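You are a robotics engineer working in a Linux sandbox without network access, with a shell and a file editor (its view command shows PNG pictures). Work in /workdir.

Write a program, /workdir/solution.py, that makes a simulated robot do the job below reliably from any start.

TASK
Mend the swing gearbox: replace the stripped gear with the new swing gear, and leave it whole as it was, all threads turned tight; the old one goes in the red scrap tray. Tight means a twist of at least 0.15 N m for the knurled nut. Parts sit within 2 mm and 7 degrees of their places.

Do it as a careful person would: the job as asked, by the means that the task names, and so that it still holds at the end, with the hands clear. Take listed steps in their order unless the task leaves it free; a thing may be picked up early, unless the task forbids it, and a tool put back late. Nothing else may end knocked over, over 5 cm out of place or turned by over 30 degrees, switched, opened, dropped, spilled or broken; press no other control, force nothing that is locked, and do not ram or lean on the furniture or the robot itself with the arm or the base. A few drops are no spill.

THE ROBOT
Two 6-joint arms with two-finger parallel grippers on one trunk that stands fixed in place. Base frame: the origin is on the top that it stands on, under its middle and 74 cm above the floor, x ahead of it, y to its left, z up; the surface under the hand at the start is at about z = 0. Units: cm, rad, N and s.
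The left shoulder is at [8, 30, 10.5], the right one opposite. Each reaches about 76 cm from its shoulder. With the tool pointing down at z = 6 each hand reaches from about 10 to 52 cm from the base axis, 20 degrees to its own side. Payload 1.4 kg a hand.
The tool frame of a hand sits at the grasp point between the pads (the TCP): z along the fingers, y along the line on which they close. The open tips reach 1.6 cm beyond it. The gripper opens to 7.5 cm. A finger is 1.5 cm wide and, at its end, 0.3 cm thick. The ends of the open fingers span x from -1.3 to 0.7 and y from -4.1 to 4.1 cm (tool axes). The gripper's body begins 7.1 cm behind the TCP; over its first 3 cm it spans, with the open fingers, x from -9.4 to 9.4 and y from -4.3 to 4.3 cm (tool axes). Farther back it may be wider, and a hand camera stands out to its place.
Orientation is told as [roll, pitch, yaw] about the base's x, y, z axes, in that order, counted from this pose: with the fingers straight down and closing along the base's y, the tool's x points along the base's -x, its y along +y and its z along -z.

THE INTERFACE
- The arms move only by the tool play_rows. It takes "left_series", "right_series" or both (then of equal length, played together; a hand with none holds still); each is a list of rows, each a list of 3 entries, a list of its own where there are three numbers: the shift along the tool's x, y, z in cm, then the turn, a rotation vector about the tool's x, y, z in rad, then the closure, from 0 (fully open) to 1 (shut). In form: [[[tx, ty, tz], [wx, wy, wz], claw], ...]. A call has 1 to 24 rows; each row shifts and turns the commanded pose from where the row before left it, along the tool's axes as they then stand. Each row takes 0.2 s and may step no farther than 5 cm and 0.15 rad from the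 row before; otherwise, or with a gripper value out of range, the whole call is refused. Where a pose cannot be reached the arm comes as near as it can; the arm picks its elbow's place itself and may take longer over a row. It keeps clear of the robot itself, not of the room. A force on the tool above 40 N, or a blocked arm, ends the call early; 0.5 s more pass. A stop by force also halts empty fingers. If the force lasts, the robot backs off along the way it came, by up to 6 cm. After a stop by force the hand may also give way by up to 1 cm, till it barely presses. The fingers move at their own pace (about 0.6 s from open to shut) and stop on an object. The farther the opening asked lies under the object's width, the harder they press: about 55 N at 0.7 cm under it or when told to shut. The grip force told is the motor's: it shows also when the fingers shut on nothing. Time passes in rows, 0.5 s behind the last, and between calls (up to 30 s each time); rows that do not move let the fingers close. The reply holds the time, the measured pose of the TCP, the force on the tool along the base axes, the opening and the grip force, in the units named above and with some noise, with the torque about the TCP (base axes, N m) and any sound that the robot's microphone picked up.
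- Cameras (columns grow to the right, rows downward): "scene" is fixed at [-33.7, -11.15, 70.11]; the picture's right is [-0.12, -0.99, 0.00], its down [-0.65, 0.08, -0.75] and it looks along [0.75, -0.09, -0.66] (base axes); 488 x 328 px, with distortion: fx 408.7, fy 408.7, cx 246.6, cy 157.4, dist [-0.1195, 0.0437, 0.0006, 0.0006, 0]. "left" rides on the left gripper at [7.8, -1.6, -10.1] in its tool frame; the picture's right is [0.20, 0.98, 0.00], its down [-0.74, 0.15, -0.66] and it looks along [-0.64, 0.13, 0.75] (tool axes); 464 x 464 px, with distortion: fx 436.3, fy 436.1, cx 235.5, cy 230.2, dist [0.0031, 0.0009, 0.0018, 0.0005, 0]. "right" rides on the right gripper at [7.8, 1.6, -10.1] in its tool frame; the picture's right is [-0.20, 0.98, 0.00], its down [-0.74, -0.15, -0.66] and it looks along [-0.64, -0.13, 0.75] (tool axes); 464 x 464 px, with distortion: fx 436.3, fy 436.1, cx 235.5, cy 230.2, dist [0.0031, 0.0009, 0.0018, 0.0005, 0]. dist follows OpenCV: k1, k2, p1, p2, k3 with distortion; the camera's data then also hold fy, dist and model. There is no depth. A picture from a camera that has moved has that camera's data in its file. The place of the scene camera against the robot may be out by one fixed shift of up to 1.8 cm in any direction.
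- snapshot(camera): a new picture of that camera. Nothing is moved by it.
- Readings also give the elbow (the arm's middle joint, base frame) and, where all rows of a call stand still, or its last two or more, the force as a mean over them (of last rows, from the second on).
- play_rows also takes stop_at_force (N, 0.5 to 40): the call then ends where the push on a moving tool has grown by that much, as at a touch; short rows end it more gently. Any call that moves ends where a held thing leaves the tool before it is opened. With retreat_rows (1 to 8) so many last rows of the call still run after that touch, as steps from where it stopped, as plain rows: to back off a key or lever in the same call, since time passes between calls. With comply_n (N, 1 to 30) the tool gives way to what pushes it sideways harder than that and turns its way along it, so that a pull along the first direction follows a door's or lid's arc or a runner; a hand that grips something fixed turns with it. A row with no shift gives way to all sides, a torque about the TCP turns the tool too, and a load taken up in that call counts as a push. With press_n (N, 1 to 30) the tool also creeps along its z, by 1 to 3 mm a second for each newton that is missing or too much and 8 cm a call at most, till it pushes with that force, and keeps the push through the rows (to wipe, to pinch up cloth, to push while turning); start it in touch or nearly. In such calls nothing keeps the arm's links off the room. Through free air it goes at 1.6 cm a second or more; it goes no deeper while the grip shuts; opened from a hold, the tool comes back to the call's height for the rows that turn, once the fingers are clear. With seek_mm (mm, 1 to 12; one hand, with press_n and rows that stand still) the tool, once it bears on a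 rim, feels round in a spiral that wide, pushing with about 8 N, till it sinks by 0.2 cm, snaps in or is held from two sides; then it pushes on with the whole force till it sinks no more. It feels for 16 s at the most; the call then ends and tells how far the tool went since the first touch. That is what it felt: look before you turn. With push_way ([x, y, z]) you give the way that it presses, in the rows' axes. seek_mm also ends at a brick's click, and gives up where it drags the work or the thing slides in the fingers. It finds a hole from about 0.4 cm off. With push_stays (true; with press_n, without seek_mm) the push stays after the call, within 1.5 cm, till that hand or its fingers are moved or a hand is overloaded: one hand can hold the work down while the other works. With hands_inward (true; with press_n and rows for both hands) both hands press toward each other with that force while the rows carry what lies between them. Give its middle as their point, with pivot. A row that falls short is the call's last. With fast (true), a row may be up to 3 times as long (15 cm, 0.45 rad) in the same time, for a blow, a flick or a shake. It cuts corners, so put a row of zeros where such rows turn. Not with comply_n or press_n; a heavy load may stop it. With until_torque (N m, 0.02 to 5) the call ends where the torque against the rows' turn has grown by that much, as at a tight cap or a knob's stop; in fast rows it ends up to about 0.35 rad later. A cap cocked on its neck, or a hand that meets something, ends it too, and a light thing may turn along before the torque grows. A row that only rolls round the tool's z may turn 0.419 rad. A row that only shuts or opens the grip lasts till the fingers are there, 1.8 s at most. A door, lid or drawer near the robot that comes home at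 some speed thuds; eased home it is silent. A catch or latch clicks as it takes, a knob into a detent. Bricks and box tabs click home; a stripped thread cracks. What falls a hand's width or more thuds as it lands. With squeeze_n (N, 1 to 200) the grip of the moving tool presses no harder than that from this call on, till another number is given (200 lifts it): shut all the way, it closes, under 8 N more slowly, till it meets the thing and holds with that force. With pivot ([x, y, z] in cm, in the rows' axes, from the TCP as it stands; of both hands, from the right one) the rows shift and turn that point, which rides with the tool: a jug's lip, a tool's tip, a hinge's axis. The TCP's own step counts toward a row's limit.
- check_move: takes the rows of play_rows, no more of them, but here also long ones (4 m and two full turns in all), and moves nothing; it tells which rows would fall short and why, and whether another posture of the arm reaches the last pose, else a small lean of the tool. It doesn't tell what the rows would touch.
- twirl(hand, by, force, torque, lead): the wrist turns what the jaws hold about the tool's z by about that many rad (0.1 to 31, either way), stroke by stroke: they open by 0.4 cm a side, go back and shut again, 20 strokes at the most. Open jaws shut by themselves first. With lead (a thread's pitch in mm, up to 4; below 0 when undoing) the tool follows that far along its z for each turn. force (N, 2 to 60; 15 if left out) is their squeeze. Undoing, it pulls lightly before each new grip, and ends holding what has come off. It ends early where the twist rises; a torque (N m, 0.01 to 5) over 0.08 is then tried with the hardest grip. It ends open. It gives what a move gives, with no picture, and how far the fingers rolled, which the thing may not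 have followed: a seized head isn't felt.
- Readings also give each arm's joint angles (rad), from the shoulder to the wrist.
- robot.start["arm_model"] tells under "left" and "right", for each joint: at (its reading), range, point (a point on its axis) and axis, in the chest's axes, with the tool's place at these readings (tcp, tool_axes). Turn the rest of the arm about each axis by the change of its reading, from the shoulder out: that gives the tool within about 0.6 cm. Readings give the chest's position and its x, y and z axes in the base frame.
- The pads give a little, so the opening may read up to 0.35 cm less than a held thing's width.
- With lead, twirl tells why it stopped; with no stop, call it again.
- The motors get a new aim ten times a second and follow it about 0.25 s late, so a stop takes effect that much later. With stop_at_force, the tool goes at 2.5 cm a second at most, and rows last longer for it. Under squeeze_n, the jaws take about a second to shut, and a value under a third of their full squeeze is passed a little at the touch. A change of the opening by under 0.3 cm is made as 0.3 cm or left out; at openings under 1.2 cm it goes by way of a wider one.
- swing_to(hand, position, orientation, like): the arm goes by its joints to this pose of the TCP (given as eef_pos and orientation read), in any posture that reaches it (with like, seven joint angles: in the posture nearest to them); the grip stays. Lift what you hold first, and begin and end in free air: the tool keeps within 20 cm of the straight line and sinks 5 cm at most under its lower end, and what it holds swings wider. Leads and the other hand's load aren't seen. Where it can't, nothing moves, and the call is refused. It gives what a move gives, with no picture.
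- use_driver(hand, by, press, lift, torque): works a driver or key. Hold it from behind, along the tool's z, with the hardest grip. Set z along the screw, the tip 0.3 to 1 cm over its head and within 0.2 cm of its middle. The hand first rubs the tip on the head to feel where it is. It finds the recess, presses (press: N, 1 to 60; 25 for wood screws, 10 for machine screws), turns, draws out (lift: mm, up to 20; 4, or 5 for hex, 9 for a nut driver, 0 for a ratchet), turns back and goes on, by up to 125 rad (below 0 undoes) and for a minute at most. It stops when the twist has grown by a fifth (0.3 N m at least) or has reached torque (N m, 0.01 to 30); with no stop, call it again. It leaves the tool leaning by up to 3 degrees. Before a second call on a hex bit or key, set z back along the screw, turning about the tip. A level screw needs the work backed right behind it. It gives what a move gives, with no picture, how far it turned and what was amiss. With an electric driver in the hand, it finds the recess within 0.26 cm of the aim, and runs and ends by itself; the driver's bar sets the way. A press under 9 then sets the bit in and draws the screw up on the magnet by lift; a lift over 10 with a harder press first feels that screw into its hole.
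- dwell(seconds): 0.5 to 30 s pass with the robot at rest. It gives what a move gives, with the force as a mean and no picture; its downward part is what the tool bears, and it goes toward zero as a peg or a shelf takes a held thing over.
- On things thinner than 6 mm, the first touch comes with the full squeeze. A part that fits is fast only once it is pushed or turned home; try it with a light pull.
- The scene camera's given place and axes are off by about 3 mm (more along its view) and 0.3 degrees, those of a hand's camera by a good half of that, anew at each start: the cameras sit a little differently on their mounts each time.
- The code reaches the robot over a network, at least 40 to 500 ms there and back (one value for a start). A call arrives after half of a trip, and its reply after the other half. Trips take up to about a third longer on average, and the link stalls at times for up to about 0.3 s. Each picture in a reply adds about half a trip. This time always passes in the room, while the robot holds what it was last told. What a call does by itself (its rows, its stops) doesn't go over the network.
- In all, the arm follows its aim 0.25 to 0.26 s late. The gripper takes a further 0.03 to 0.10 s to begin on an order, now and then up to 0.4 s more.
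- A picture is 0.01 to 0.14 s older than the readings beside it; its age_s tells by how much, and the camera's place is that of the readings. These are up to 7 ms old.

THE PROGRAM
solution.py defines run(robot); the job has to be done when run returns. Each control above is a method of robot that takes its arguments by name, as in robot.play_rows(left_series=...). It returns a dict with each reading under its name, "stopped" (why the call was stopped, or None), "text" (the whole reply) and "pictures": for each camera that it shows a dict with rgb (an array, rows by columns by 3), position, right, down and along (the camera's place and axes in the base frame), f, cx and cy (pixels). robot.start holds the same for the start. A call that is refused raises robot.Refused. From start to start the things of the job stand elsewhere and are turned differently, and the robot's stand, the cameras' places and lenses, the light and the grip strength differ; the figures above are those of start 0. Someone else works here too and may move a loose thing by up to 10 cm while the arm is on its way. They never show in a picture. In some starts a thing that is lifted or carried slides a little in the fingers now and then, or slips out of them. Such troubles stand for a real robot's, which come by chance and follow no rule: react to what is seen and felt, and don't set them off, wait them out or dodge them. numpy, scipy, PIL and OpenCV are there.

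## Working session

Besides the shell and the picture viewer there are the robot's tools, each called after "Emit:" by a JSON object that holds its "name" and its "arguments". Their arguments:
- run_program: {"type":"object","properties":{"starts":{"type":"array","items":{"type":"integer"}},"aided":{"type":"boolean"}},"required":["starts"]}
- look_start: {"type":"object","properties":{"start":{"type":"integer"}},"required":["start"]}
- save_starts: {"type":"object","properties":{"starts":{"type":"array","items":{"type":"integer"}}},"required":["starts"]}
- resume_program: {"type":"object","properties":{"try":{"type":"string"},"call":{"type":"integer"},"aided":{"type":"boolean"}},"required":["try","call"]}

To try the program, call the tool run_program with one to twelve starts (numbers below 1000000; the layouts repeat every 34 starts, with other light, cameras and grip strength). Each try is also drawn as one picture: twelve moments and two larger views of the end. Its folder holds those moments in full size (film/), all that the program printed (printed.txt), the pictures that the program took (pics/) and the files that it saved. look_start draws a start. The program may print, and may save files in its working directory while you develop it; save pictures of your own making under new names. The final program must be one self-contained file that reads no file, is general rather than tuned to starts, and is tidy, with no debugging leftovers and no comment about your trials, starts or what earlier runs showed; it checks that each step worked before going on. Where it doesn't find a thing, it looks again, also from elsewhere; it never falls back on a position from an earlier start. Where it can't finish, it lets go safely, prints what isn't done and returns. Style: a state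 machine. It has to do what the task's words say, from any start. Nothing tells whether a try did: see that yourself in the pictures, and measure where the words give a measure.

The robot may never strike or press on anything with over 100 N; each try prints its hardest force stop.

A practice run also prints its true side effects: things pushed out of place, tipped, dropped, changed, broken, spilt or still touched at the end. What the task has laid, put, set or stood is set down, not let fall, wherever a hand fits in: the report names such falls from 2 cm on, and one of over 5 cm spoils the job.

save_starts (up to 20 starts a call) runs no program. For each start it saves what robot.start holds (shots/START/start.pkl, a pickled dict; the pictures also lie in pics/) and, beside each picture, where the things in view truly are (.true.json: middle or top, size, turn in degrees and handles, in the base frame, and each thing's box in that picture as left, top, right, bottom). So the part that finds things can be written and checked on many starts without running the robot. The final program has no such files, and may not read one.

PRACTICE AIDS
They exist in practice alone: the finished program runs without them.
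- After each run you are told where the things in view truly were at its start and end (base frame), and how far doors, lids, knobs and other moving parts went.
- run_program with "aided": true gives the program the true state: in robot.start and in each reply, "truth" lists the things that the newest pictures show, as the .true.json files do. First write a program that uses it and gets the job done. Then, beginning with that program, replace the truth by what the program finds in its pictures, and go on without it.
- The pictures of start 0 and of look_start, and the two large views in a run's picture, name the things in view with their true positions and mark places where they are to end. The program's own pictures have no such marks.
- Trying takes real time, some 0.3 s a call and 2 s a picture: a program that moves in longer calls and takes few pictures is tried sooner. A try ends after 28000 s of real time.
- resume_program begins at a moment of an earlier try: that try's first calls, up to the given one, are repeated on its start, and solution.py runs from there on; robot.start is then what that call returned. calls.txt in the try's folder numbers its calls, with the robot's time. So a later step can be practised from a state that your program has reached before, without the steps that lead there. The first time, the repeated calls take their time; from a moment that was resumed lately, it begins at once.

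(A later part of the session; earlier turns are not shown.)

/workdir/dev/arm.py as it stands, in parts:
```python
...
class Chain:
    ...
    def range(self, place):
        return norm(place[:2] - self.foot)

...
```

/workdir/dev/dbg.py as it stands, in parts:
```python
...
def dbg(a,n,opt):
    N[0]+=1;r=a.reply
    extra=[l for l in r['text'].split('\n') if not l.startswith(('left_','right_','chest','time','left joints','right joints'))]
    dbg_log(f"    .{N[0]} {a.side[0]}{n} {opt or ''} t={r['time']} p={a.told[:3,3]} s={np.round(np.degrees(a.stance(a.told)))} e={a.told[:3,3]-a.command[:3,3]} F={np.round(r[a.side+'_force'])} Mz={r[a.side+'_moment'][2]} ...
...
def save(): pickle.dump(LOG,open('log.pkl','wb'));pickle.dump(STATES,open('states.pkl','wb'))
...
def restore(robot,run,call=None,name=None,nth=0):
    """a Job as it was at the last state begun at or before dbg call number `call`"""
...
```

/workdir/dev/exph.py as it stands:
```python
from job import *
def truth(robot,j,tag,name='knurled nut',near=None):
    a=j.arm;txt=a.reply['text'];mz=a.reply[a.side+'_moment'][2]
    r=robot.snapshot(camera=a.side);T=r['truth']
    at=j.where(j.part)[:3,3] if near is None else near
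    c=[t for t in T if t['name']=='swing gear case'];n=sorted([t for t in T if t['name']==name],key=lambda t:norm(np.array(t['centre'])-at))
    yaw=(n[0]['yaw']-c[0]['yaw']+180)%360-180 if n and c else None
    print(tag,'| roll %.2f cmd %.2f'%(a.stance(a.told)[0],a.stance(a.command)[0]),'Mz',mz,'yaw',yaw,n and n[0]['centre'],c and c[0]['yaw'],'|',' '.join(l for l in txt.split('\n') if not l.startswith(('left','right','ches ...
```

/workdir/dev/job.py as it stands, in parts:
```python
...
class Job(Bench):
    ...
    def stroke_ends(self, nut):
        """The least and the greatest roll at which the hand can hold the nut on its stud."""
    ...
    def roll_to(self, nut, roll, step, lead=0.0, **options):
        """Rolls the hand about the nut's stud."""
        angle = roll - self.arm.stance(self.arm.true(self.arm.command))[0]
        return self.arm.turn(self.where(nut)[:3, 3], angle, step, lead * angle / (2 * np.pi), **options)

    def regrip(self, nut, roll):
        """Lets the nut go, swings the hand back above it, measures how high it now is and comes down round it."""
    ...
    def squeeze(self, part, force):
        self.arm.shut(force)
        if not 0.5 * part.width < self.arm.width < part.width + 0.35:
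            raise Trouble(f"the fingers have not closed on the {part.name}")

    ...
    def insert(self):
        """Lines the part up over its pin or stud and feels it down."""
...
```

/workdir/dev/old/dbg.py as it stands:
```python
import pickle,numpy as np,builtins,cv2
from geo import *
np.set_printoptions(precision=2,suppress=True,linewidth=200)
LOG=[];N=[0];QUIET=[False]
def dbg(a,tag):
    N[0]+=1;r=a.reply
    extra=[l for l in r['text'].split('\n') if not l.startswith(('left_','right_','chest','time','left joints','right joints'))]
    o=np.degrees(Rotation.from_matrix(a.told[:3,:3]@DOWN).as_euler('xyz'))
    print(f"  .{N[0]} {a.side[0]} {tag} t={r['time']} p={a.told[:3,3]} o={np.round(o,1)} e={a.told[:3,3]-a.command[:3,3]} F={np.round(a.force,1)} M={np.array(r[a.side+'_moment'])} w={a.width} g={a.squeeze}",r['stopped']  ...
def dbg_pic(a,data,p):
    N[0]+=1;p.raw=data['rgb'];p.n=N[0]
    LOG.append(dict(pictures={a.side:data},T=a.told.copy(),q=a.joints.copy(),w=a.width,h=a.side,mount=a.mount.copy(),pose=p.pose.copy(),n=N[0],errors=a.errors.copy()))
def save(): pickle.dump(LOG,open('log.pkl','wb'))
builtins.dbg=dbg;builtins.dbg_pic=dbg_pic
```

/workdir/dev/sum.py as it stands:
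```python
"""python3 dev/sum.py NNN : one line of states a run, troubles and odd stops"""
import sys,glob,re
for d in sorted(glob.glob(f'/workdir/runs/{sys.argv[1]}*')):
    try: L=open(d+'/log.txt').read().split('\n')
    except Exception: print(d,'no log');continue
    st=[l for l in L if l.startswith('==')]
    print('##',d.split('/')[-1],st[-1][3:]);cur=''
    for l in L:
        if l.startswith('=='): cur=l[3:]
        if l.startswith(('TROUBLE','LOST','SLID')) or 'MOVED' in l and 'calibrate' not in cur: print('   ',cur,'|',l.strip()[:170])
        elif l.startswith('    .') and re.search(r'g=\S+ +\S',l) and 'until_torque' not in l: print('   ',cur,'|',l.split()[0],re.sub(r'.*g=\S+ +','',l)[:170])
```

Emit:
{"name": "run_program", "arguments": {"starts": [103,104,106,107,108,109,110,112,113,115,116,118]}}

```text
start 103: the program ran to its end; ended at 1070 s after 917 calls; force stops 0; side effects: none; picture: runs/031_start103/film.png
truly, at the start (base frame, cm): swing gear case middle [24.3, 19.0, 3.8], turned -122.0 degrees; new swing gear middle [26.0, 43.3, 1.5], turned -83.0 degrees; gearbox cover middle [22.0, 20.5, 6.5], turned -122.0 degrees; knurled nut middle [24.9, 25.2, 7.0], turned -122.0 degrees; knurled nut middle [19.0, 15.7, 7.0], turned -122.0 degrees; scrap top [28.5, -8.9, 0.4], turned -116.0 degrees; gearbox leaflet middle [56.1, 15.0, 13.3], turned -95.0 degrees; blue spares tray middle [26.0, 43.3, 0.6], turned -83.0 degrees; red scrap tray middle [28.5, -8.9, 1.2], turned -116.0 degrees
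truly, at the end (base frame, cm): swing gear case middle [24.3, 19.0, 3.8], turned -122.0 degrees; worm wheel middle [22.7, 21.7, 5.6], turned -122.0 degrees; gearbox cover middle [21.9, 20.4, 6.4], turned -122.0 degrees; knurled nut middle [24.9, 25.2, 7.0], turned -110.0 degrees; knurled nut middle [19.0, 15.7, 7.0], turned -111.0 degrees; stripped gear middle [28.5, -9.1, 1.5], turned -166.0 degrees; scrap top [28.5, -8.9, 0.4], turned -116.0 degrees; blue spares tray middle [26.0, 43.3, 0.6], turned -83.0 degrees; red scrap tray middle [28.5, -8.9, 1.2], turned -116.0 degrees
The gearbox is mended.

start 104: the program ran to its end; ended at 1374 s after 939 calls; force stops 0; side effects: none; picture: runs/031_start104/film.png
truly, at the start (base frame, cm): swing gear case middle [28.5, -13.6, 3.8], turned -64.0 degrees; new swing gear middle [21.9, 8.2, 1.5], turned -51.0 degrees; worm wheel middle [25.4, -13.6, 5.6], turned -64.0 degrees; gearbox cover middle [26.0, -14.9, 6.5], turned -64.0 degrees; knurled nut middle [23.5, -9.8, 7.0], turned -64.0 degrees; knurled nut middle [28.4, -19.9, 7.0], turned -64.0 degrees; scrap top [55.0, -27.7, 0.4], turned -52.0 degrees; red scrap tray middle [55.0, -27.7, 1.2], turned -52.0 degrees; blue spares tray middle [21.9, 8.2, 0.6], turned -51.0 degrees; gearbox leaflet middle [56.2, 8.0, 13.3], turned -53.0 degrees
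truly, at the end (base frame, cm): swing gear case middle [28.5, -13.6, 3.8], turned -64.0 degrees; worm wheel middle [25.3, -13.6, 5.6], turned -64.0 degrees; gearbox cover middle [26.0, -14.9, 6.4], turned -64.0 degrees; knurled nut middle [23.5, -9.8, 7.0], turned -79.0 degrees; knurled nut middle [28.4, -19.9, 7.0], turned -5.0 degrees; stripped gear middle [55.5, -27.0, 1.5], turned -104.0 degrees; scrap top [55.0, -27.6, 0.4], turned -52.0 degrees; blue spares tray middle [21.9, 8.2, 0.6], turned -51.0 degrees; red scrap tray middle [55.0, -27.6, 1.2], turned -52.0 degrees; gearbox leaflet middle [56.2, 8.0, 13.3], turned -53.0 degrees
The gearbox is mended.

start 106: the program ran to its end; ended at 1057 s after 870 calls; force stops 0; side effects: none; picture: runs/031_start106/film.png
truly, at the start (base frame, cm): swing gear case middle [21.6, 14.5, 3.8], turned -119.0 degrees; new swing gear middle [34.6, 40.8, 1.5], turned -89.0 degrees; gearbox cover middle [19.2, 15.8, 6.5], turned -119.0 degrees; knurled nut middle [16.4, 11.0, 7.0], turned -119.0 degrees; scrap top [34.0, -9.3, 0.4], turned -78.0 degrees; blue spares tray middle [34.6, 40.8, 0.6], turned -89.0 degrees; gearbox leaflet middle [59.2, 19.3, 13.3], turned -98.0 degrees; red scrap tray middle [34.0, -9.3, 1.2], turned -78.0 degrees
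truly, at the end (base frame, cm): swing gear case middle [21.6, 14.5, 3.8], turned -119.0 degrees; worm wheel middle [19.8, 17.1, 5.6], turned -119.0 degrees; gearbox cover middle [19.1, 15.9, 6.4], turned -119.0 degrees; knurled nut middle [21.9, 20.7, 7.0], turned -121.0 degrees; knurled nut middle [16.4, 11.0, 7.0], turned -121.0 degrees; stripped gear middle [33.4, -10.0, 1.5], turned -131.0 degrees; scrap top [34.0, -9.3, 0.4], turned -78.0 degrees; blue spares tray middle [34.6, 40.8, 0.6], turned -89.0 degrees; red scrap tray middle [34.0, -9.3, 1.2], turned -78.0 degrees; gearbox leaflet middle [59.2, 19.3, 13.3], turned -98.0 degrees
The gearbox is mended.

start 107: the program ran to its end; ended at 640 s after 476 calls; force stops 0; side effects: none; picture: runs/031_start107/film.png
truly, at the start (base frame, cm): swing gear case middle [22.3, 0.1, 3.8], turned -36.0 degrees; new swing gear middle [30.2, 22.0, 1.5], turned -107.0 degrees; worm wheel middle [19.5, -1.4, 5.6], turned -36.0 degrees; gearbox cover middle [20.7, -2.2, 6.5], turned -36.0 degrees; knurled nut middle [16.1, 1.1, 7.0], turned -36.0 degrees; knurled nut middle [25.2, -5.5, 7.0], turned -36.0 degrees; scrap top [28.1, -26.5, 0.4], turned -107.0 degrees; blue spares tray middle [30.2, 22.0, 0.6], turned -107.0 degrees; red scrap tray middle [28.1, -26.5, 1.2], turned -107.0 degrees; gearbox leaflet middle [57.1, -6.0, 13.3], turned -97.0 degrees
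truly, at the end (base frame, cm): swing gear case middle [22.3, 0.0, 3.8], turned -36.0 degrees; new swing gear middle [30.2, 22.0, 1.5], turned -107.0 degrees; worm wheel middle [39.2, -18.7, 2.6], turned -72.0 degrees; gearbox cover middle [37.3, -6.8, 1.1], turned -110.0 degrees; knurled nut middle [28.3, -13.7, 0.7], turned -38.0 degrees; knurled nut middle [21.1, -13.9, 0.7], turned -7.0 degrees; stripped gear middle [21.9, -3.1, 4.1], turned -36.0 degrees; scrap top [28.1, -26.5, 0.4], turned -107.0 degrees; blue spares tray middle [30.2, 22.0, 0.6], turned -107.0 degrees; red scrap tray middle [28.1, -26.5, 1.2], turned -107.0 degrees
put_aside: the worm wheel does not stand where it was put
grasp: the worm wheel is not where it was
grasp: the worm wheel is not where it was
grasp: the worm wheel is not where it was
grasp: the worm wheel is not where it was
grasp: the worm wheel is not where it was
grasp: the worm wheel is not where it was
grasp: the worm wheel is not where it was
Not done: the worm wheel is yet to be put on the table
Not done: the stripped gear is yet to be put in the scrap tray
Not done: the new gear is yet to be put in its place
Not done: the worm wheel is yet to be put in its place
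Not done: the cover is yet to be put in its place
Not done: the second nut is yet to be put in its place and turned tight
Not done: the first nut is yet to be put in its place and turned tight

start 108: the program ran to its end; ended at 1395 s after 1122 calls; force stops 0; side effects: none; picture: runs/031_start108/film.png
truly, at the start (base frame, cm): swing gear case middle [38.3, 24.8, 3.8], turned 167.0 degrees; new swing gear middle [56.3, 38.5, 1.5], turned -137.0 degrees; worm wheel middle [40.3, 27.2, 5.6], turned 167.0 degrees; gearbox cover middle [39.0, 27.6, 6.5], turned 167.0 degrees; knurled nut middle [44.4, 26.3, 7.0], turned 167.0 degrees; knurled nut middle [33.5, 28.8, 7.0], turned 167.0 degrees; scrap top [22.8, 2.9, 0.4], turned -107.0 degrees; blue spares tray middle [56.3, 38.5, 0.6], turned -137.0 degrees; red scrap tray middle [22.8, 2.9, 1.2], turned -107.0 degrees; gearbox leaflet middle [60.1, -0.3, 13.3], turned -133.0 degrees
truly, at the end (base frame, cm): swing gear case middle [38.3, 24.8, 3.8], turned 167.0 degrees; worm wheel middle [40.3, 27.3, 5.6], turned 167.0 degrees; gearbox cover middle [38.9, 27.6, 6.4], turned 167.0 degrees; knurled nut middle [44.4, 26.3, 7.0], turned 160.0 degrees; knurled nut middle [33.5, 28.9, 7.0], turned -176.0 degrees; stripped gear middle [22.6, 3.1, 1.5], turned 120.0 degrees; scrap top [22.8, 2.9, 0.4], turned -107.0 degrees; red scrap tray middle [22.8, 2.9, 1.2], turned -107.0 degrees; blue spares tray middle [56.3, 38.5, 0.6], turned -137.0 degrees
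check_seat: the worm wheel is not seen in its place
check_seat: the worm wheel is not seen in its place
screw: the second nut is not where it was
The gearbox is mended.

start 109: the program ran to its end; ended at 1359 s after 969 calls; force stops 0; side effects: none; picture: runs/031_start109/film.png
truly, at the start (base frame, cm): swing gear case middle [33.5, -1.5, 3.8], turned -29.0 degrees; new swing gear middle [14.4, 13.0, 1.5], turned -60.0 degrees; worm wheel middle [30.9, -3.3, 5.6], turned -29.0 degrees; gearbox cover middle [32.2, -3.9, 6.5], turned -29.0 degrees; knurled nut middle [27.3, -1.2, 7.0], turned -29.0 degrees; knurled nut middle [37.1, -6.6, 7.0], turned -29.0 degrees; scrap top [49.3, -18.7, 0.4], turned -45.0 degrees; red scrap tray middle [49.3, -18.7, 1.2], turned -45.0 degrees; gearbox leaflet middle [50.0, 16.7, 13.3], turned -52.0 degrees; blue spares tray middle [14.4, 13.0, 0.6], turned -60.0 degrees
truly, at the end (base frame, cm): swing gear case middle [33.5, -1.5, 3.8], turned -29.0 degrees; worm wheel middle [31.0, -3.3, 5.6], turned -28.0 degrees; gearbox cover middle [32.2, -4.0, 6.4], turned -29.0 degrees; knurled nut middle [27.3, -1.2, 7.0], turned -53.0 degrees; knurled nut middle [37.1, -6.6, 7.0], turned 5.0 degrees; stripped gear middle [49.4, -18.5, 1.5], turned -75.0 degrees; scrap top [49.3, -18.7, 0.4], turned -45.0 degrees; blue spares tray middle [14.4, 13.0, 0.6], turned -60.0 degrees; gearbox leaflet middle [50.0, 16.7, 13.3], turned -52.0 degrees; red scrap tray middle [49.3, -18.7, 1.2], turned -45.0 degrees
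The gearbox is mended.

start 110: the program ran to its end; ended at 1148 s after 948 calls; force stops 0; side effects: none; picture: runs/031_start110/film.png
truly, at the start (base frame, cm): swing gear case middle [27.6, -15.9, 3.8], turned -9.0 degrees; new swing gear middle [19.3, 5.8, 1.5], turned -51.0 degrees; worm wheel middle [25.8, -18.5, 5.6], turned -9.0 degrees; gearbox cover middle [27.2, -18.7, 6.5], turned -9.0 degrees; knurled nut middle [21.7, -17.8, 7.0], turned -9.0 degrees; knurled nut middle [32.7, -19.5, 7.0], turned -9.0 degrees; scrap top [55.4, -28.1, 0.4], turned -42.0 degrees; red scrap tray middle [55.4, -28.1, 1.2], turned -42.0 degrees; blue spares tray middle [19.3, 5.8, 0.6], turned -51.0 degrees; gearbox leaflet middle [55.1, 7.8, 13.3], turned -60.0 degrees
truly, at the end (base frame, cm): swing gear case middle [27.6, -15.9, 3.8], turned -9.0 degrees; worm wheel middle [25.8, -18.5, 5.6], turned -9.0 degrees; gearbox cover middle [27.2, -18.7, 6.4], turned -9.0 degrees; knurled nut middle [21.6, -17.8, 7.0], turned 14.0 degrees; knurled nut middle [32.7, -19.5, 7.0], turned 30.0 degrees; stripped gear middle [54.9, -26.5, 1.5], turned -40.0 degrees; scrap top [55.4, -28.1, 0.4], turned -42.0 degrees; blue spares tray middle [19.3, 5.8, 0.6], turned -51.0 degrees; red scrap tray middle [55.4, -28.1, 1.2], turned -42.0 degrees; gearbox leaflet middle [55.1, 7.8, 13.3], turned -60.0 degrees
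The gearbox is mended.

start 112: the program ran to its end; ended at 1366 s after 1034 calls; force stops 0; side effects: none; picture: runs/031_start112/film.png
truly, at the start (base frame, cm): swing gear case middle [38.4, 24.9, 3.8], turned -158.0 degrees; new swing gear middle [59.8, 36.4, 1.5], turned -144.0 degrees; worm wheel middle [38.7, 28.0, 5.6], turned -158.0 degrees; gearbox cover middle [37.4, 27.5, 6.5], turned -158.0 degrees; knurled nut middle [42.6, 29.6, 7.0], turned -158.0 degrees; knurled nut middle [32.2, 25.5, 7.0], turned -158.0 degrees; scrap top [19.8, 1.8, 0.4], turned -144.0 degrees; blue spares tray middle [59.8, 36.4, 0.6], turned -144.0 degrees; gearbox leaflet middle [59.5, 2.7, 13.3], turned -132.0 degrees; red scrap tray middle [19.8, 1.8, 1.2], turned -144.0 degrees
truly, at the end (base frame, cm): swing gear case middle [38.4, 24.9, 3.8], turned -158.0 degrees; new swing gear middle [35.9, 27.0, 4.1], turned -157.0 degrees; worm wheel middle [38.7, 28.0, 5.6], turned -158.0 degrees; gearbox cover middle [24.4, 17.7, 1.1], turned 114.0 degrees; knurled nut middle [36.9, 37.6, 0.7], turned -101.0 degrees; knurled nut middle [31.0, 34.9, 0.7], turned -42.0 degrees; stripped gear middle [18.9, 0.9, 1.5], turned 146.0 degrees; scrap top [19.8, 1.8, 0.4], turned -144.0 degrees; red scrap tray middle [19.8, 1.8, 1.2], turned -144.0 degrees
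grasp: the new gear is not where it was
grasp: the new gear is not where it was
grasp: the new gear is not where it was
check_seat: the worm wheel is not seen in its place
check_seat: the worm wheel is not seen in its place
check_seat: the worm wheel is not seen in its place
check_seat: the worm wheel is not seen in its place
check_seat: the worm wheel is not seen in its place
check_seat: the worm wheel is not seen in its place
check_seat: the worm wheel is not seen in its place
check_seat: the worm wheel is not seen in its place
Not done: the worm wheel is yet to be put in its place
Not done: the cover is yet to be put in its place
Not done: the second nut is yet to be put in its place and turned tight
Not done: the first nut is yet to be put in its place and turned tight

start 113: the program ran to its end; ended at 363 s after 287 calls; force stops 0; side effects: none; picture: runs/031_start113/film.png
truly, at the start (base frame, cm): swing gear case middle [21.6, 6.6, 3.8], turned -86.0 degrees; new swing gear middle [34.0, 26.8, 1.5], turned -75.0 degrees; worm wheel middle [18.7, 7.8, 5.6], turned -86.0 degrees; gearbox cover middle [18.8, 6.4, 6.5], turned -86.0 degrees; knurled nut middle [18.4, 12.0, 7.0], turned -86.0 degrees; knurled nut middle [19.1, 0.8, 7.0], turned -86.0 degrees; scrap top [31.7, -21.5, 0.4], turned -125.0 degrees; blue spares tray middle [34.0, 26.8, 0.6], turned -75.0 degrees; red scrap tray middle [31.7, -21.5, 1.2], turned -125.0 degrees; gearbox leaflet middle [60.7, -0.7, 13.3], turned -93.0 degrees
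truly, at the end (base frame, cm): swing gear case middle [21.6, 6.6, 3.8], turned -86.0 degrees; worm wheel middle [18.7, 7.8, 5.6], turned -86.0 degrees; gearbox cover middle [18.8, 6.4, 6.5], turned -86.0 degrees; knurled nut middle [18.4, 12.0, 7.0], turned -86.0 degrees; scrap top [31.7, -21.5, 0.4], turned -125.0 degrees; red scrap tray middle [31.7, -21.5, 1.2], turned -125.0 degrees; blue spares tray middle [34.0, 26.8, 0.6], turned -75.0 degrees
put_aside: the left arm was stopped: stopped in row 4 (left hand): the held thing left the tool; the commanded pose is now the measured one
approach: the first nut is not to be seen
approach: the first nut is not to be seen
approach: the first nut is not to be seen
approach: the first nut is not to be seen
approach: the first nut is not to be seen
approach: the first nut is not to be seen
approach: the first nut is not to be seen
Not done: the first nut is yet to be put on the table
Not done: the second nut is yet to be put on the table
Not done: the cover is yet to be put on the table
Not done: the worm wheel is yet to be put on the table
Not done: the stripped gear is yet to be put in the scrap tray
Not done: the new gear is yet to be put in its place
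Not done: the worm wheel is yet to be put in its place
Not done: the cover is yet to be put in its place
Not done: the second nut is yet to be put in its place and turned tight
Not done: the first nut is yet to be put in its place and turned tight

start 115: the program ran to its end; ended at 1150 s after 951 calls; force stops 0; side effects: none; picture: runs/031_start115/film.png
truly, at the start (base frame, cm): swing gear case middle [33.1, -15.4, 3.8], turned -16.0 degrees; new swing gear middle [23.0, 5.7, 1.5], turned -33.0 degrees; worm wheel middle [31.0, -17.7, 5.6], turned -16.0 degrees; gearbox cover middle [32.3, -18.1, 6.5], turned -16.0 degrees; knurled nut middle [26.9, -16.6, 7.0], turned -16.0 degrees; knurled nut middle [37.7, -19.7, 7.0], turned -16.0 degrees; scrap top [51.8, -26.1, 0.4], turned -48.0 degrees; red scrap tray middle [51.8, -26.1, 1.2], turned -48.0 degrees; blue spares tray middle [23.0, 5.7, 0.6], turned -33.0 degrees; gearbox leaflet middle [55.9, 10.3, 13.3], turned -49.0 degrees
truly, at the end (base frame, cm): swing gear case middle [33.1, -15.4, 3.8], turned -16.0 degrees; worm wheel middle [31.0, -17.8, 5.6], turned -16.0 degrees; gearbox cover middle [32.4, -18.1, 6.4], turned -16.0 degrees; knurled nut middle [27.0, -16.6, 7.0], turned -10.0 degrees; knurled nut middle [37.7, -19.6, 7.0], turned -38.0 degrees; stripped gear middle [51.7, -24.6, 1.5], turned -38.0 degrees; scrap top [51.8, -26.1, 0.4], turned -48.0 degrees; blue spares tray middle [23.0, 5.7, 0.6], turned -33.0 degrees; red scrap tray middle [51.8, -26.1, 1.2], turned -48.0 degrees; gearbox leaflet middle [55.9, 10.3, 13.3], turned -49.0 degrees
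The gearbox is mended.

start 116: the program ran to its end; ended at 614 s after 462 calls; force stops 1, the hardest at 40 N; side effects: none; picture: runs/031_start116/film.png
truly, at the start (base frame, cm): swing gear case middle [32.2, 19.7, 3.8], turned -137.0 degrees; new swing gear middle [56.6, 38.0, 1.5], turned -164.0 degrees; worm wheel middle [31.3, 22.7, 5.6], turned -137.0 degrees; gearbox cover middle [30.2, 21.7, 6.5], turned -137.0 degrees; knurled nut middle [34.3, 25.5, 7.0], turned -137.0 degrees; knurled nut middle [26.2, 17.9, 7.0], turned -137.0 degrees; scrap top [21.9, 2.7, 0.4], turned -150.0 degrees; blue spares tray middle [56.6, 38.0, 0.6], turned -164.0 degrees; gearbox leaflet middle [57.7, 2.3, 13.3], turned -131.0 degrees; red scrap tray middle [21.9, 2.7, 1.2], turned -150.0 degrees
truly, at the end (base frame, cm): swing gear case middle [32.2, 19.6, 3.8], turned -137.0 degrees; new swing gear middle [56.6, 38.0, 1.5], turned -164.0 degrees; worm wheel middle [40.1, 30.7, 2.6], turned -118.0 degrees; gearbox cover middle [30.4, 38.7, 1.1], turned 166.0 degrees; knurled nut middle [21.3, 13.1, 0.7], turned -142.0 degrees; knurled nut middle [26.4, 30.7, 0.7], turned -29.0 degrees; stripped gear middle [22.3, 3.0, 1.5], turned -167.0 degrees; scrap top [21.9, 2.7, 0.4], turned -150.0 degrees; red scrap tray middle [21.9, 2.7, 1.2], turned -150.0 degrees; blue spares tray middle [56.6, 38.0, 0.6], turned -164.0 degrees
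grasp: the new gear is not where it was
grasp: the new gear is not where it was
grasp: the new gear is not where it was
grasp: the new gear is not where it was
grasp: the new gear is not where it was
grasp: the new gear is not where it was
grasp: the new gear is not where it was
grasp: the new gear is not where it was
Not done: the new gear is yet to be put in its place
Not done: the worm wheel is yet to be put in its place
Not done: the cover is yet to be put in its place
Not done: the second nut is yet to be put in its place and turned tight
Not done: the first nut is yet to be put in its place and turned tight

start 118: the program ran to its end; ended at 1783 s after 1747 calls; force stops 0; side effects: none; picture: runs/031_start118/film.png
truly, at the start (base frame, cm): swing gear case middle [38.5, 17.5, 3.8], turned -172.0 degrees; new swing gear middle [55.3, 38.6, 1.5], turned -103.0 degrees; worm wheel middle [39.5, 20.4, 5.6], turned -172.0 degrees; gearbox cover middle [38.1, 20.2, 6.5], turned -172.0 degrees; knurled nut middle [43.7, 21.0, 7.0], turned -172.0 degrees; knurled nut middle [32.6, 19.4, 7.0], turned -172.0 degrees; scrap top [24.3, 4.3, 0.4], turned -134.0 degrees; blue spares tray middle [55.3, 38.6, 0.6], turned -103.0 degrees; red scrap tray middle [24.3, 4.3, 1.2], turned -134.0 degrees; gearbox leaflet middle [58.4, -2.4, 13.3], turned -135.0 degrees
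truly, at the end (base frame, cm): swing gear case middle [38.5, 17.5, 3.8], turned -172.0 degrees; worm wheel middle [39.5, 20.4, 5.6], turned -172.0 degrees; gearbox cover middle [38.1, 20.2, 6.4], turned -172.0 degrees; knurled nut middle [43.7, 21.0, 7.0], turned 177.0 degrees; knurled nut middle [32.6, 19.4, 7.0], turned -119.0 degrees; stripped gear middle [24.0, 4.6, 1.5], turned 155.0 degrees; scrap top [24.3, 4.3, 0.4], turned -134.0 degrees; red scrap tray middle [24.3, 4.3, 1.2], turned -134.0 degrees; blue spares tray middle [55.3, 38.6, 0.6], turned -103.0 degrees
check_seat: the worm wheel is not seen in its place
check_seat: the worm wheel is not seen in its place
check_seat: the worm wheel is not seen in its place
check_seat: the worm wheel is not seen in its place
check_seat: the worm wheel is not seen in its place
check_seat: the worm wheel is not seen in its place
check_seat: the worm wheel is not seen in its place
The gearbox is mended.
```

```bash
cd /workdir && ls runs | tail -1 && python3 dev/sum.py $(ls runs | tail -1 | cut -c1-3)
```

```text
031_start118
## 031_start103 withdraw (call 914, t=1065.2)
    deliver first nut (call 128, t=181.5) | SLID 0.55 0.75 [ 0.25 -0.1   0.38 -0.   -0.06  0.  ]
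## 031_start104 withdraw (call 936, t=1367.3)
    scrap stripped gear (call 343, t=546.2) | SLID 0.30 0.75 [-0.01 -0.01 -0.41  0.01  0.01 -0.05]
## 031_start106 withdraw (call 867, t=1052.3)
    put_aside second nut (call 243, t=340.5) | SLID 0.70 0.85 [-0.12 -0.05  0.01 -0.05  0.12 -0.  ]
## 031_start107 withdraw worm wheel (call 473, t=634.4)
    put_aside worm wheel (call 345, t=462.2) | TROUBLE the worm wheel does not stand where it was put
    grasp worm wheel (call 372, t=496.2) | TROUBLE the worm wheel is not where it was
    grasp worm wheel (call 389, t=519.3) | TROUBLE the worm wheel is not where it was
    grasp worm wheel (call 406, t=541.6) | TROUBLE the worm wheel is not where it was
    grasp worm wheel (call 423, t=564.9) | TROUBLE the worm wheel is not where it was
    grasp worm wheel (call 440, t=587.6) | TROUBLE the worm wheel is not where it was
    grasp worm wheel (call 457, t=610.9) | TROUBLE the worm wheel is not where it was
    grasp worm wheel (call 470, t=629.1) | TROUBLE the worm wheel is not where it was
## 031_start108 withdraw (call 1119, t=1390.6)
    check_seat worm wheel (call 509, t=652.6) | TROUBLE the worm wheel is not seen in its place
    check_seat worm wheel (call 588, t=729.2) | TROUBLE the worm wheel is not seen in its place
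    screw second nut (call 804, t=951.7) | TROUBLE the second nut is not where it was
## 031_start109 withdraw (call 966, t=1352.5)
## 031_start110 withdraw (call 945, t=1143.5)
## 031_start112 withdraw worm wheel (call 1031, t=1359.6)
    grasp new gear (call 379, t=583.7) | TROUBLE the new gear is not where it was
    grasp new gear (call 391, t=605.3) | TROUBLE the new gear is not where it was
    grasp new gear (call 413, t=637.5) | TROUBLE the new gear is not where it was
    check_seat worm wheel (call 551, t=813.5) | TROUBLE the worm wheel is not seen in its place
    check_seat worm wheel (call 626, t=898.0) | TROUBLE the worm wheel is not seen in its place
    check_seat worm wheel (call 701, t=983.6) | TROUBLE the worm wheel is not seen in its place
    check_seat worm wheel (call 775, t=1066.7) | TROUBLE the worm wheel is not seen in its place
    check_seat worm wheel (call 830, t=1131.5) | TROUBLE the worm wheel is not seen in its place
    check_seat worm wheel (call 897, t=1208.4) | TROUBLE the worm wheel is not seen in its place
    check_seat worm wheel (call 960, t=1280.0) | TROUBLE the worm wheel is not seen in its place
    check_seat worm wheel (call 1028, t=1357.6) | TROUBLE the worm wheel is not seen in its place
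## 031_start113 withdraw first nut (call 284, t=357.8)
    put_aside first nut (call 140, t=200.1) | .141 stopped in row 4 (left hand): the held thing left the tool; the commanded pose is now the measured one stopped in row 4 (left hand): the held thing left the tool; the com
    put_aside first nut (call 140, t=200.1) | TROUBLE the left arm was stopped: stopped in row 4 (left hand): the held thing left the tool; the commanded pose is now the measured one
    recover first nut (call 141, t=202.2) | LOST
    approach first nut (call 149, t=211.7) | TROUBLE the first nut is not to be seen
    approach first nut (call 169, t=233.8) | TROUBLE the first nut is not to be seen
    approach first nut (call 189, t=255.3) | TROUBLE the first nut is not to be seen
    approach first nut (call 209, t=277.3) | TROUBLE the first nut is not to be seen
    approach first nut (call 229, t=298.9) | TROUBLE the first nut is not to be seen
    approach first nut (call 249, t=321.0) | TROUBLE the first nut is not to be seen
    approach first nut (call 269, t=342.6) | TROUBLE the first nut is not to be seen
## 031_start115 withdraw (call 948, t=1144.8)
## 031_start116 withdraw new gear (call 459, t=608.3)
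    grasp new gear (call 361, t=459.7) | TROUBLE the new gear is not where it was
    grasp new gear (call 374, t=481.0) | TROUBLE the new gear is not where it was
    grasp new gear (call 387, t=501.4) | TROUBLE the new gear is not where it was
    grasp new gear (call 400, t=520.9) | TROUBLE the new gear is not where it was
    grasp new gear (call 413, t=540.5) | TROUBLE the new gear is not where it was
    grasp new gear (call 427, t=560.7) | TROUBLE the new gear is not where it was
    grasp new gear (call 440, t=580.3) | TROUBLE the new gear is not where it was
    recover new gear (call 443, t=585.7) | .445 stopped in row 4 (left hand): the force on the tool passed its limit at 40 N (the readings are from after the stop); the commanded pose is now the measured one stops so f
    recover new gear (call 443, t=585.7) | .446 stops so far: 1, the hardest at 40 N
    recover new gear (call 443, t=585.7) | .447 stops so far: 1, the hardest at 40 N
    recover new gear (call 443, t=585.7) | .448 stops so far: 1, the hardest at 40 N
    recover new gear (call 443, t=585.7) | .449 stops so far: 1, the hardest at 40 N
    recover new gear (call 443, t=585.7) | .450 stops so far: 1, the hardest at 40 N
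    recover new gear (call 443, t=585.7) | .451 stops so far: 1, the hardest at 40 N
    recover new gear (call 443, t=585.7) | .452 stops so far: 1, the hardest at 40 N
    approach new gear (call 453, t=598.5) | .454 stops so far: 1, the hardest at 40 N
    approach new gear (call 453, t=598.5) | .455 stops so far: 1, the hardest at 40 N
    grasp new gear (call 456, t=603.2) | .457 stops so far: 1, the hardest at 40 N
    grasp new gear (call 456, t=603.2) | .458 stops so far: 1, the hardest at 40 N
    grasp new gear (call 456, t=603.2) | TROUBLE the new gear is not where it was
    withdraw new gear (call 459, t=608.3) | .460 stops so far: 1, the hardest at 40 N
    withdraw new gear (call 459, t=608.3) | .461 stops so far: 1, the hardest at 40 N
## 031_start118 withdraw (call 1744, t=1778.1)
    check_seat worm wheel (call 555, t=642.0) | TROUBLE the worm wheel is not seen in its place
    check_seat worm wheel (call 652, t=724.1) | TROUBLE the worm wheel is not seen in its place
    check_seat worm wheel (call 760, t=814.3) | TROUBLE the worm wheel is not seen in its place
    check_seat worm wheel (call 907, t=936.0) | TROUBLE the worm wheel is not seen in its place
    check_seat worm wheel (call 1007, t=1019.6) | TROUBLE the worm wheel is not seen in its place
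    check_seat worm wheel (call 1090, t=1091.2) | TROUBLE the worm wheel is not seen in its place
    check_seat worm wheel (call 1168, t=1158.8) | TROUBLE the worm wheel is not seen in its place
    insert second nut (call 1395, t=1350.6) | SLID 0.51 0.74 [ 0.04 -0.   -0.02  0.05 -0.    0.  ]
```

```bash
cd /workdir
for r in 103 104 106 108 109 110 115 118; do echo $r $(grep "^twist\|== tighten" runs/031_start$r/log.txt | sed -e 's/== tighten/|/; s/(call.*//; s/twist //; s/stopped in row \([0-9]*\).*the torque grew.*turned/STOP/; s/None turned/free/'); done; awk '/== tighten first/{f=1} /== inspect/{f=0} f' runs/031_start104/log.txt | cut -c1-200 | grep -v "box \|^twist" | tail -32
```

```text
103 | second nut 0.25 free 4.09 0.25 free 4.08 0.25 STOP 3.47 0.7 free 0.65 0.25 STOP 0.02 | first nut 0.25 free 4.09 0.25 free 4.09 0.25 STOP 2.85 0.7 free 0.64 0.25 STOP 0.03
104 | second nut 0.25 free 4.09 0.25 STOP 3.88 0.7 free 0.65 0.25 STOP 0.04 | first nut 0.25 free 4.09 0.25 free 4.10 0.25 STOP 2.92 0.7 free 0.66 0.25 STOP 0.06
106 | second nut 0.25 free 4.09 0.25 free 4.09 0.25 STOP 4.05 0.7 free 0.63 0.25 STOP 0.01 | first nut 0.25 free 4.05 0.25 free 4.05 0.25 STOP 3.40 0.7 free 0.62 0.25 STOP 0.00
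108 | second nut 0.25 free 4.05 0.25 STOP 3.83 0.7 free 0.65 0.25 STOP 0.02 | first nut 0.25 free 4.07 0.25 free 4.09 0.25 STOP 3.60 0.7 free 0.65 0.25 STOP 0.03
109 | second nut 0.25 free 4.04 0.25 STOP 3.63 0.7 free 0.67 0.25 STOP 0.09 | first nut 0.25 free 4.03 0.25 free 4.04 0.25 STOP 3.61 0.7 free 0.66 0.25 STOP 0.04
110 | second nut 0.25 free 4.10 0.25 STOP 3.44 0.7 free 0.66 0.25 STOP 0.11 | first nut 0.25 free 4.09 0.25 free 4.09 0.25 STOP 2.85 0.7 free 0.64 0.25 STOP 0.02
115 | second nut 0.25 free 4.05 0.25 STOP 3.88 0.7 free 0.66 0.25 STOP 0.28 | first nut 0.25 free 4.04 0.25 STOP 3.40 0.7 free 0.63 0.25 STOP 0.01
118 | second nut 0.25 free 4.06 0.25 STOP 3.78 0.7 free 0.66 0.25 STOP 0.06 | first nut 0.25 free 4.10 0.25 free 4.09 0.25 STOP 3.55 0.7 free 0.63 0.25 STOP 0.01
    .904 r1 {'squeeze_n': 60} t=1320.2 p=[ 28.38 -19.09   8.81] s=[118.   3.   1.] e=[ 0.03 -0.07  0.09] F=[-0.  0.  2.] Mz=0.0 w=2.11 g=57.8 
    .905 r24 {'fast': False, 'until_torque': 0.25} t=1327.5 p=[ 28.32 -19.47   8.46] s=[-49.   3.   0.] e=[-0.23  0.14 -0.03] F=[-2.  1. -0.] Mz=-0.04 w=2.11 g=57.7 stopped in row 24 (right hand): the
    .906 r1  t=1328.8 p=[ 28.33 -19.46   8.46] s=[-49.   3.   0.] e=[0.01 0.01 0.  ] F=[ 0. -0. -0.] Mz=-0.02 w=3.1 g=0.0 
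    .907 r2  t=1330.0 p=[ 28.27 -19.59   9.78] s=[-48.   2.   1.] e=[-0.05 -0.12 -0.28] F=[ 0.  0. -0.] Mz=-0.02 w=3.1 g=0.1 
    .908 r9 {'fast': True} t=1332.7 p=[ 28.66 -19.18  10.32] s=[119.   3.  -0.] e=[0.11 0.01 0.02] F=[-2. -0. -1.] Mz=-0.02 w=3.1 g=0.0 
  #909 first nut place 0.67 [5.6  0.   6.28] [0. 0.] -0
    .910 r1  t=1334.3 p=[ 28.43 -19.18  10.  ] s=[118.   3.   0.] e=[ 0.1 -0.1 -0. ] F=[ 1.  1. -0.] Mz=-0.03 w=3.1 g=0.0 
    .911 r2  t=1335.6 p=[ 28.49 -19.14   8.91] s=[118.   3.   1.] e=[ 0.11 -0.1   0.15] F=[-0. -1.  0.] Mz=-0.03 w=3.1 g=0.0 
    .912 r1  t=1336.6 p=[ 28.39 -19.06   8.76] s=[118.   3.   1.] e=[ 0.1  -0.11  0.13] F=[-1. -1. -0.] Mz=0.02 w=3.1 g=0.1 
    .913 r1 {'squeeze_n': 60} t=1338.0 p=[ 28.42 -19.08   8.72] s=[118.   3.   1.] e=[ 0.13 -0.13  0.09] F=[-1. -0.  1.] Mz=0.0 w=2.18 g=58.0 
    .914 r6 {'fast': False, 'until_torque': 0.7} t=1341.0 p=[ 28.33 -19.06   8.55] s=[80.  3.  1.] e=[-0.07 -0.1   0.08] F=[-5. -1. -0.] Mz=0.13 w=2.08 g=58.2 
    .915 r1  t=1342.2 p=[ 28.32 -19.03   8.51] s=[79.  3.  1.] e=[-0.08 -0.07  0.04] F=[-0.  1. -0.] Mz=0.04 w=3.1 g=0.0 
    .916 r2  t=1343.5 p=[ 28.3  -19.08   9.92] s=[79.  2.  1.] e=[-0.09 -0.12 -0.19] F=[-0. -1. -2.] Mz=0.02 w=3.1 g=0.1 
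    .917 r2 {'fast': True} t=1344.7 p=[ 28.33 -18.98  10.3 ] s=[118.   3.   1.] e=[ 0.04 -0.03  0.03] F=[ 0.  0. -0.] Mz=-0.01 w=3.1 g=0.1 
sync [ 4.  4. -2.  1.  2. 14.]
  #918 first nut place 0.66 [ 5.6  -0.    6.29] [-0.  0.] 0
    .919 r1  t=1346.4 p=[ 28.33 -19.06  10.19] s=[118.   3.   1.] e=[-0.   -0.04  0.19] F=[0. 0. 0.] Mz=-0.02 w=3.1 g=0.0 
    .920 r2  t=1347.6 p=[ 28.37 -19.16   9.02] s=[118.   3.   1.] e=[-0.   -0.07  0.25] F=[-0. -0.  1.] Mz=-0.02 w=3.1 g=0.0 
    .921 r1  t=1348.7 p=[ 28.44 -19.27   8.64] s=[118.   3.   1.] e=[ 0.07 -0.24  0.08] F=[-0.  1.  1.] Mz=-0.04 w=3.1 g=0.0 
    .922 r1  t=1349.7 p=[ 28.35 -19.1    8.67] s=[118.   3.   1.] e=[ 0.03 -0.21  0.01] F=[ 1. -0. -0.] Mz=-0.01 w=3.1 g=0.1 
    .923 r1 {'squeeze_n': 60} t=1351.1 p=[ 28.39 -19.08   8.68] s=[118.   3.   1.] e=[ 0.07 -0.19  0.02] F=[ 1. -0.  1.] Mz=-0.01 w=2.11 g=57.8 
    .924 r6 {'fast': False, 'until_torque': 0.25} t=1352.4 p=[ 28.44 -19.13   8.65] s=[114.   3.   1.] e=[-0.05 -0.18  0.15] F=[0. 2. 2.] Mz=-0.22 w=2.11 g=58.7 stopped in row 3 (right hand): the torq
    .925 r1  t=1353.7 p=[ 28.46 -19.12   8.65] s=[115.   3.   1.] e=[0.02 0.01 0.  ] F=[-0.  0. -0.] Mz=-0.02 w=3.1 g=0.0 
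    .926 r2  t=1354.9 p=[ 28.38 -19.18  10.13] s=[115.   3.   1.] e=[-0.06 -0.05 -0.12] F=[-0. -1. -1.] Mz=0.04 w=3.1 g=0.0 
    .927 r1 {'fast': True} t=1355.9 p=[ 28.55 -19.07  10.31] s=[118.   3.   1.] e=[0.11 0.06 0.05] F=[ 1. -0.  0.] Mz=-0.02 w=3.1 g=0.0 
sync [ 4. -2.  4. -2.  3. 20.]
  #928 first nut place 0.68 [5.6 0.  6.3] [-0.  0.] 0
    .929 r1  t=1357.6 p=[ 28.34 -19.11   9.96] s=[118.   3.   1.] e=[ 0.03 -0.01 -0.03] F=[1. 0. 1.] Mz=-0.01 w=3.1 g=0.0 
    .930 r2  t=1358.8 p=[ 28.29 -19.08   8.92] s=[118.   3.   1.] e=[-0.06  0.01  0.16] F=[ 0. -0.  0.] Mz=0.01 w=3.1 g=0.1 
    .931 r1  t=1359.9 p=[ 28.35 -19.1    8.83] s=[118.   3.   1.] e=[-0.05 -0.01  0.19] F=[ 0. -1.  1.] Mz=-0.03 w=3.1 g=0.1 
    .932 r3  t=1361.3 p=[ 28.24 -19.15  10.66] s=[118.   3.   1.] e=[-0.16 -0.06 -0.17] F=[-1. -1. -2.] Mz=0.01 w=3.1 g=0.1 
== next_step first nut (call 932, t=1361.3)
```

```bash
cd /workdir && cat > solution.py <<'EOF'
import sys;sys.path.insert(0,'/workdir/dev')
import dbg,job
from exph import *
def run(robot):
    j,state=dbg.restore(robot,'031_start104',932)
    a=j.arm;nut=j.part
    try:
        low,high=j.stroke_ends(nut)
        j.regrip(nut,high);truth(robot,j,'start')
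        j.squeeze(nut,60);j.roll_to(nut,high-0.7,0.08,PITCH,until_torque=0.3);truth(robot,j,'0.3')
        j.regrip(nut,-1.0)
        for k in range(8):
            j.squeeze(nut,60);j.roll_to(nut,-1.0+0.35*(k+1),0.08,PITCH);truth(robot,j,'undo')
        for tq in (0.08,0.08,0.12,0.16,0.2,0.25,0.3,0.4):
            j.regrip(nut,high);j.squeeze(nut,60)
            r=j.roll_to(nut,low,0.08,PITCH,until_torque=tq);truth(robot,j,f'{tq}')
    finally: dbg.save()
EOF
grep -n "^== \(insert\|screw\) .* nut" -A0 runs/031_start104/log.txt; awk '/== insert .* nut/{f=1} /== screw/{f=0} f&&/^proud/{print prev; print} {if($0~/^    \./)prev=$0}' runs/031_start1{03,04,06,08,09,10,15,18}/log.txt | grep -o "s=\[ *[-0-9]*\|^proud.*" | paste - - | cut -c1-70
```

```text
770:== insert second nut (call 606, t=864.2)
--
833:== screw second nut (call 653, t=923.3)
--
989:== insert first nut (call 785, t=1133.4)
--
1051:== screw first nut (call 832, t=1192.0)
s=[ 7	proud 0.36 (0.0, 0.4) [-5.93 -0.11  7.11]
s=[ 9	proud 0.01 [0. 0.] [-5.6   0.09  6.76]
s=[25	proud 0.43 (0.0, 0.4) [ 5.22 -0.14  7.18]
s=[26	proud 0.00 [0. 0.] [5.64 0.09 6.75]
s=[19	proud 0.31 (0.0, 0.4) [-5.91 -0.22  7.06]
s=[20	proud 0.08 [0. 0.] [-5.62 -0.03  6.83]
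s=[30	proud 0.62 (0.0, 0.4) [ 5.21 -0.16  7.37]
s=[31	proud 0.04 [0. 0.] [5.55 0.07 6.79]
s=[11	proud 0.40 (0.0, 0.4) [-5.96 -0.03  7.15]
s=[13	proud -0.00 [0. 0.] [-5.62  0.1   6.75]
s=[28	proud 0.38 (0.0, 0.4) [ 5.24 -0.06  7.13]
s=[29	proud 0.05 [0. 0.] [5.64 0.03 6.8 ]
s=[20	proud 0.44 (0.0, 0.4) [-5.47 -0.3   7.19]
s=[20	proud 0.06 [0. 0.] [-5.58 -0.03  6.81]
s=[16	proud 0.30 (0.0, 0.4) [ 5.88 -0.3   7.05]
s=[18	proud 0.03 [0. 0.] [5.57 0.04 6.78]
s=[24	proud 0.21 (0.0, 0.4) [-6.   -0.06  6.96]
s=[24	proud 0.03 [0. 0.] [-5.63 -0.02  6.78]
s=[41	proud 0.21 (0.0, 0.4) [ 5.24 -0.08  6.96]
s=[41	proud 0.03 [0. 0.] [ 5.59 -0.    6.78]
s=[ 9	proud 0.27 (0.0, 0.4) [-5.93  0.24  7.02]
s=[11	proud 0.43 [0. 0.] [-5.49  0.08  7.18]
s=[10	proud 0.01 [0. 0.] [-5.59  0.03  6.76]
s=[43	proud 0.26 (0.0, 0.4) [5.21 0.13 7.01]
s=[43	proud 0.04 [0. 0.] [ 5.52 -0.03  6.79]
s=[ 7	proud 0.29 (0.0, 0.4) [-5.81  0.23  7.04]
s=[ 9	proud 0.04 [0. 0.] [-5.57  0.02  6.79]
s=[37	proud 0.27 (0.0, 0.4) [5.28 0.17 7.02]
s=[38	proud 0.01 [0. 0.] [5.57 0.05 6.76]
s=[20	proud 0.47 (0.0, 0.4) [-5.49 -0.46  7.22]
s=[21	proud 0.10 [0. 0.] [-5.52 -0.03  6.85]
s=[14	proud 0.41 (0.0, 0.4) [ 5.53 -0.36  7.16]
s=[15	proud 0.03 [0. 0.] [5.63 0.   6.78]
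```

Emit:
{"name": "resume_program", "arguments": {"try": "031_start104", "call": 933, "aided": true}}

```text
start 104: the program crashed; ended at 1362 s after 0 calls; force stops 0; side effects: none; picture: runs/032_start104/film.png
truly, at the start (base frame, cm): swing gear case middle [28.5, -13.6, 3.8], turned -64.0 degrees; new swing gear middle [21.9, 8.2, 1.5], turned -51.0 degrees; worm wheel middle [25.4, -13.6, 5.6], turned -64.0 degrees; gearbox cover middle [26.0, -14.9, 6.5], turned -64.0 degrees; knurled nut middle [23.5, -9.8, 7.0], turned -64.0 degrees; knurled nut middle [28.4, -19.9, 7.0], turned -64.0 degrees; scrap top [55.0, -27.7, 0.4], turned -52.0 degrees; red scrap tray middle [55.0, -27.7, 1.2], turned -52.0 degrees; blue spares tray middle [21.9, 8.2, 0.6], turned -51.0 degrees; gearbox leaflet middle [56.2, 8.0, 13.3], turned -53.0 degrees
truly, at the end (base frame, cm): swing gear case middle [28.5, -13.6, 3.8], turned -64.0 degrees; worm wheel middle [25.3, -13.6, 5.6], turned -64.0 degrees; gearbox cover middle [26.0, -14.9, 6.4], turned -64.0 degrees; knurled nut middle [23.5, -9.8, 7.0], turned -79.0 degrees; knurled nut middle [28.4, -19.9, 7.0], turned -5.0 degrees; stripped gear middle [55.5, -27.0, 1.5], turned -104.0 degrees; scrap top [55.0, -27.6, 0.4], turned -52.0 degrees; blue spares tray middle [21.9, 8.2, 0.6], turned -51.0 degrees; red scrap tray middle [55.0, -27.6, 1.2], turned -52.0 degrees; gearbox leaflet middle [56.2, 8.0, 13.3], turned -53.0 degrees
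Traceback (most recent call last):
  File "solution.py", line 6, in run
    a=j.arm;nut=j.part
                ^^^^^^
  File "/workdir/dev/job.py", line 24, in part
    return self.steps[0][0]
           ~~~~~~~~~~^^^
IndexError: list index out of range
```

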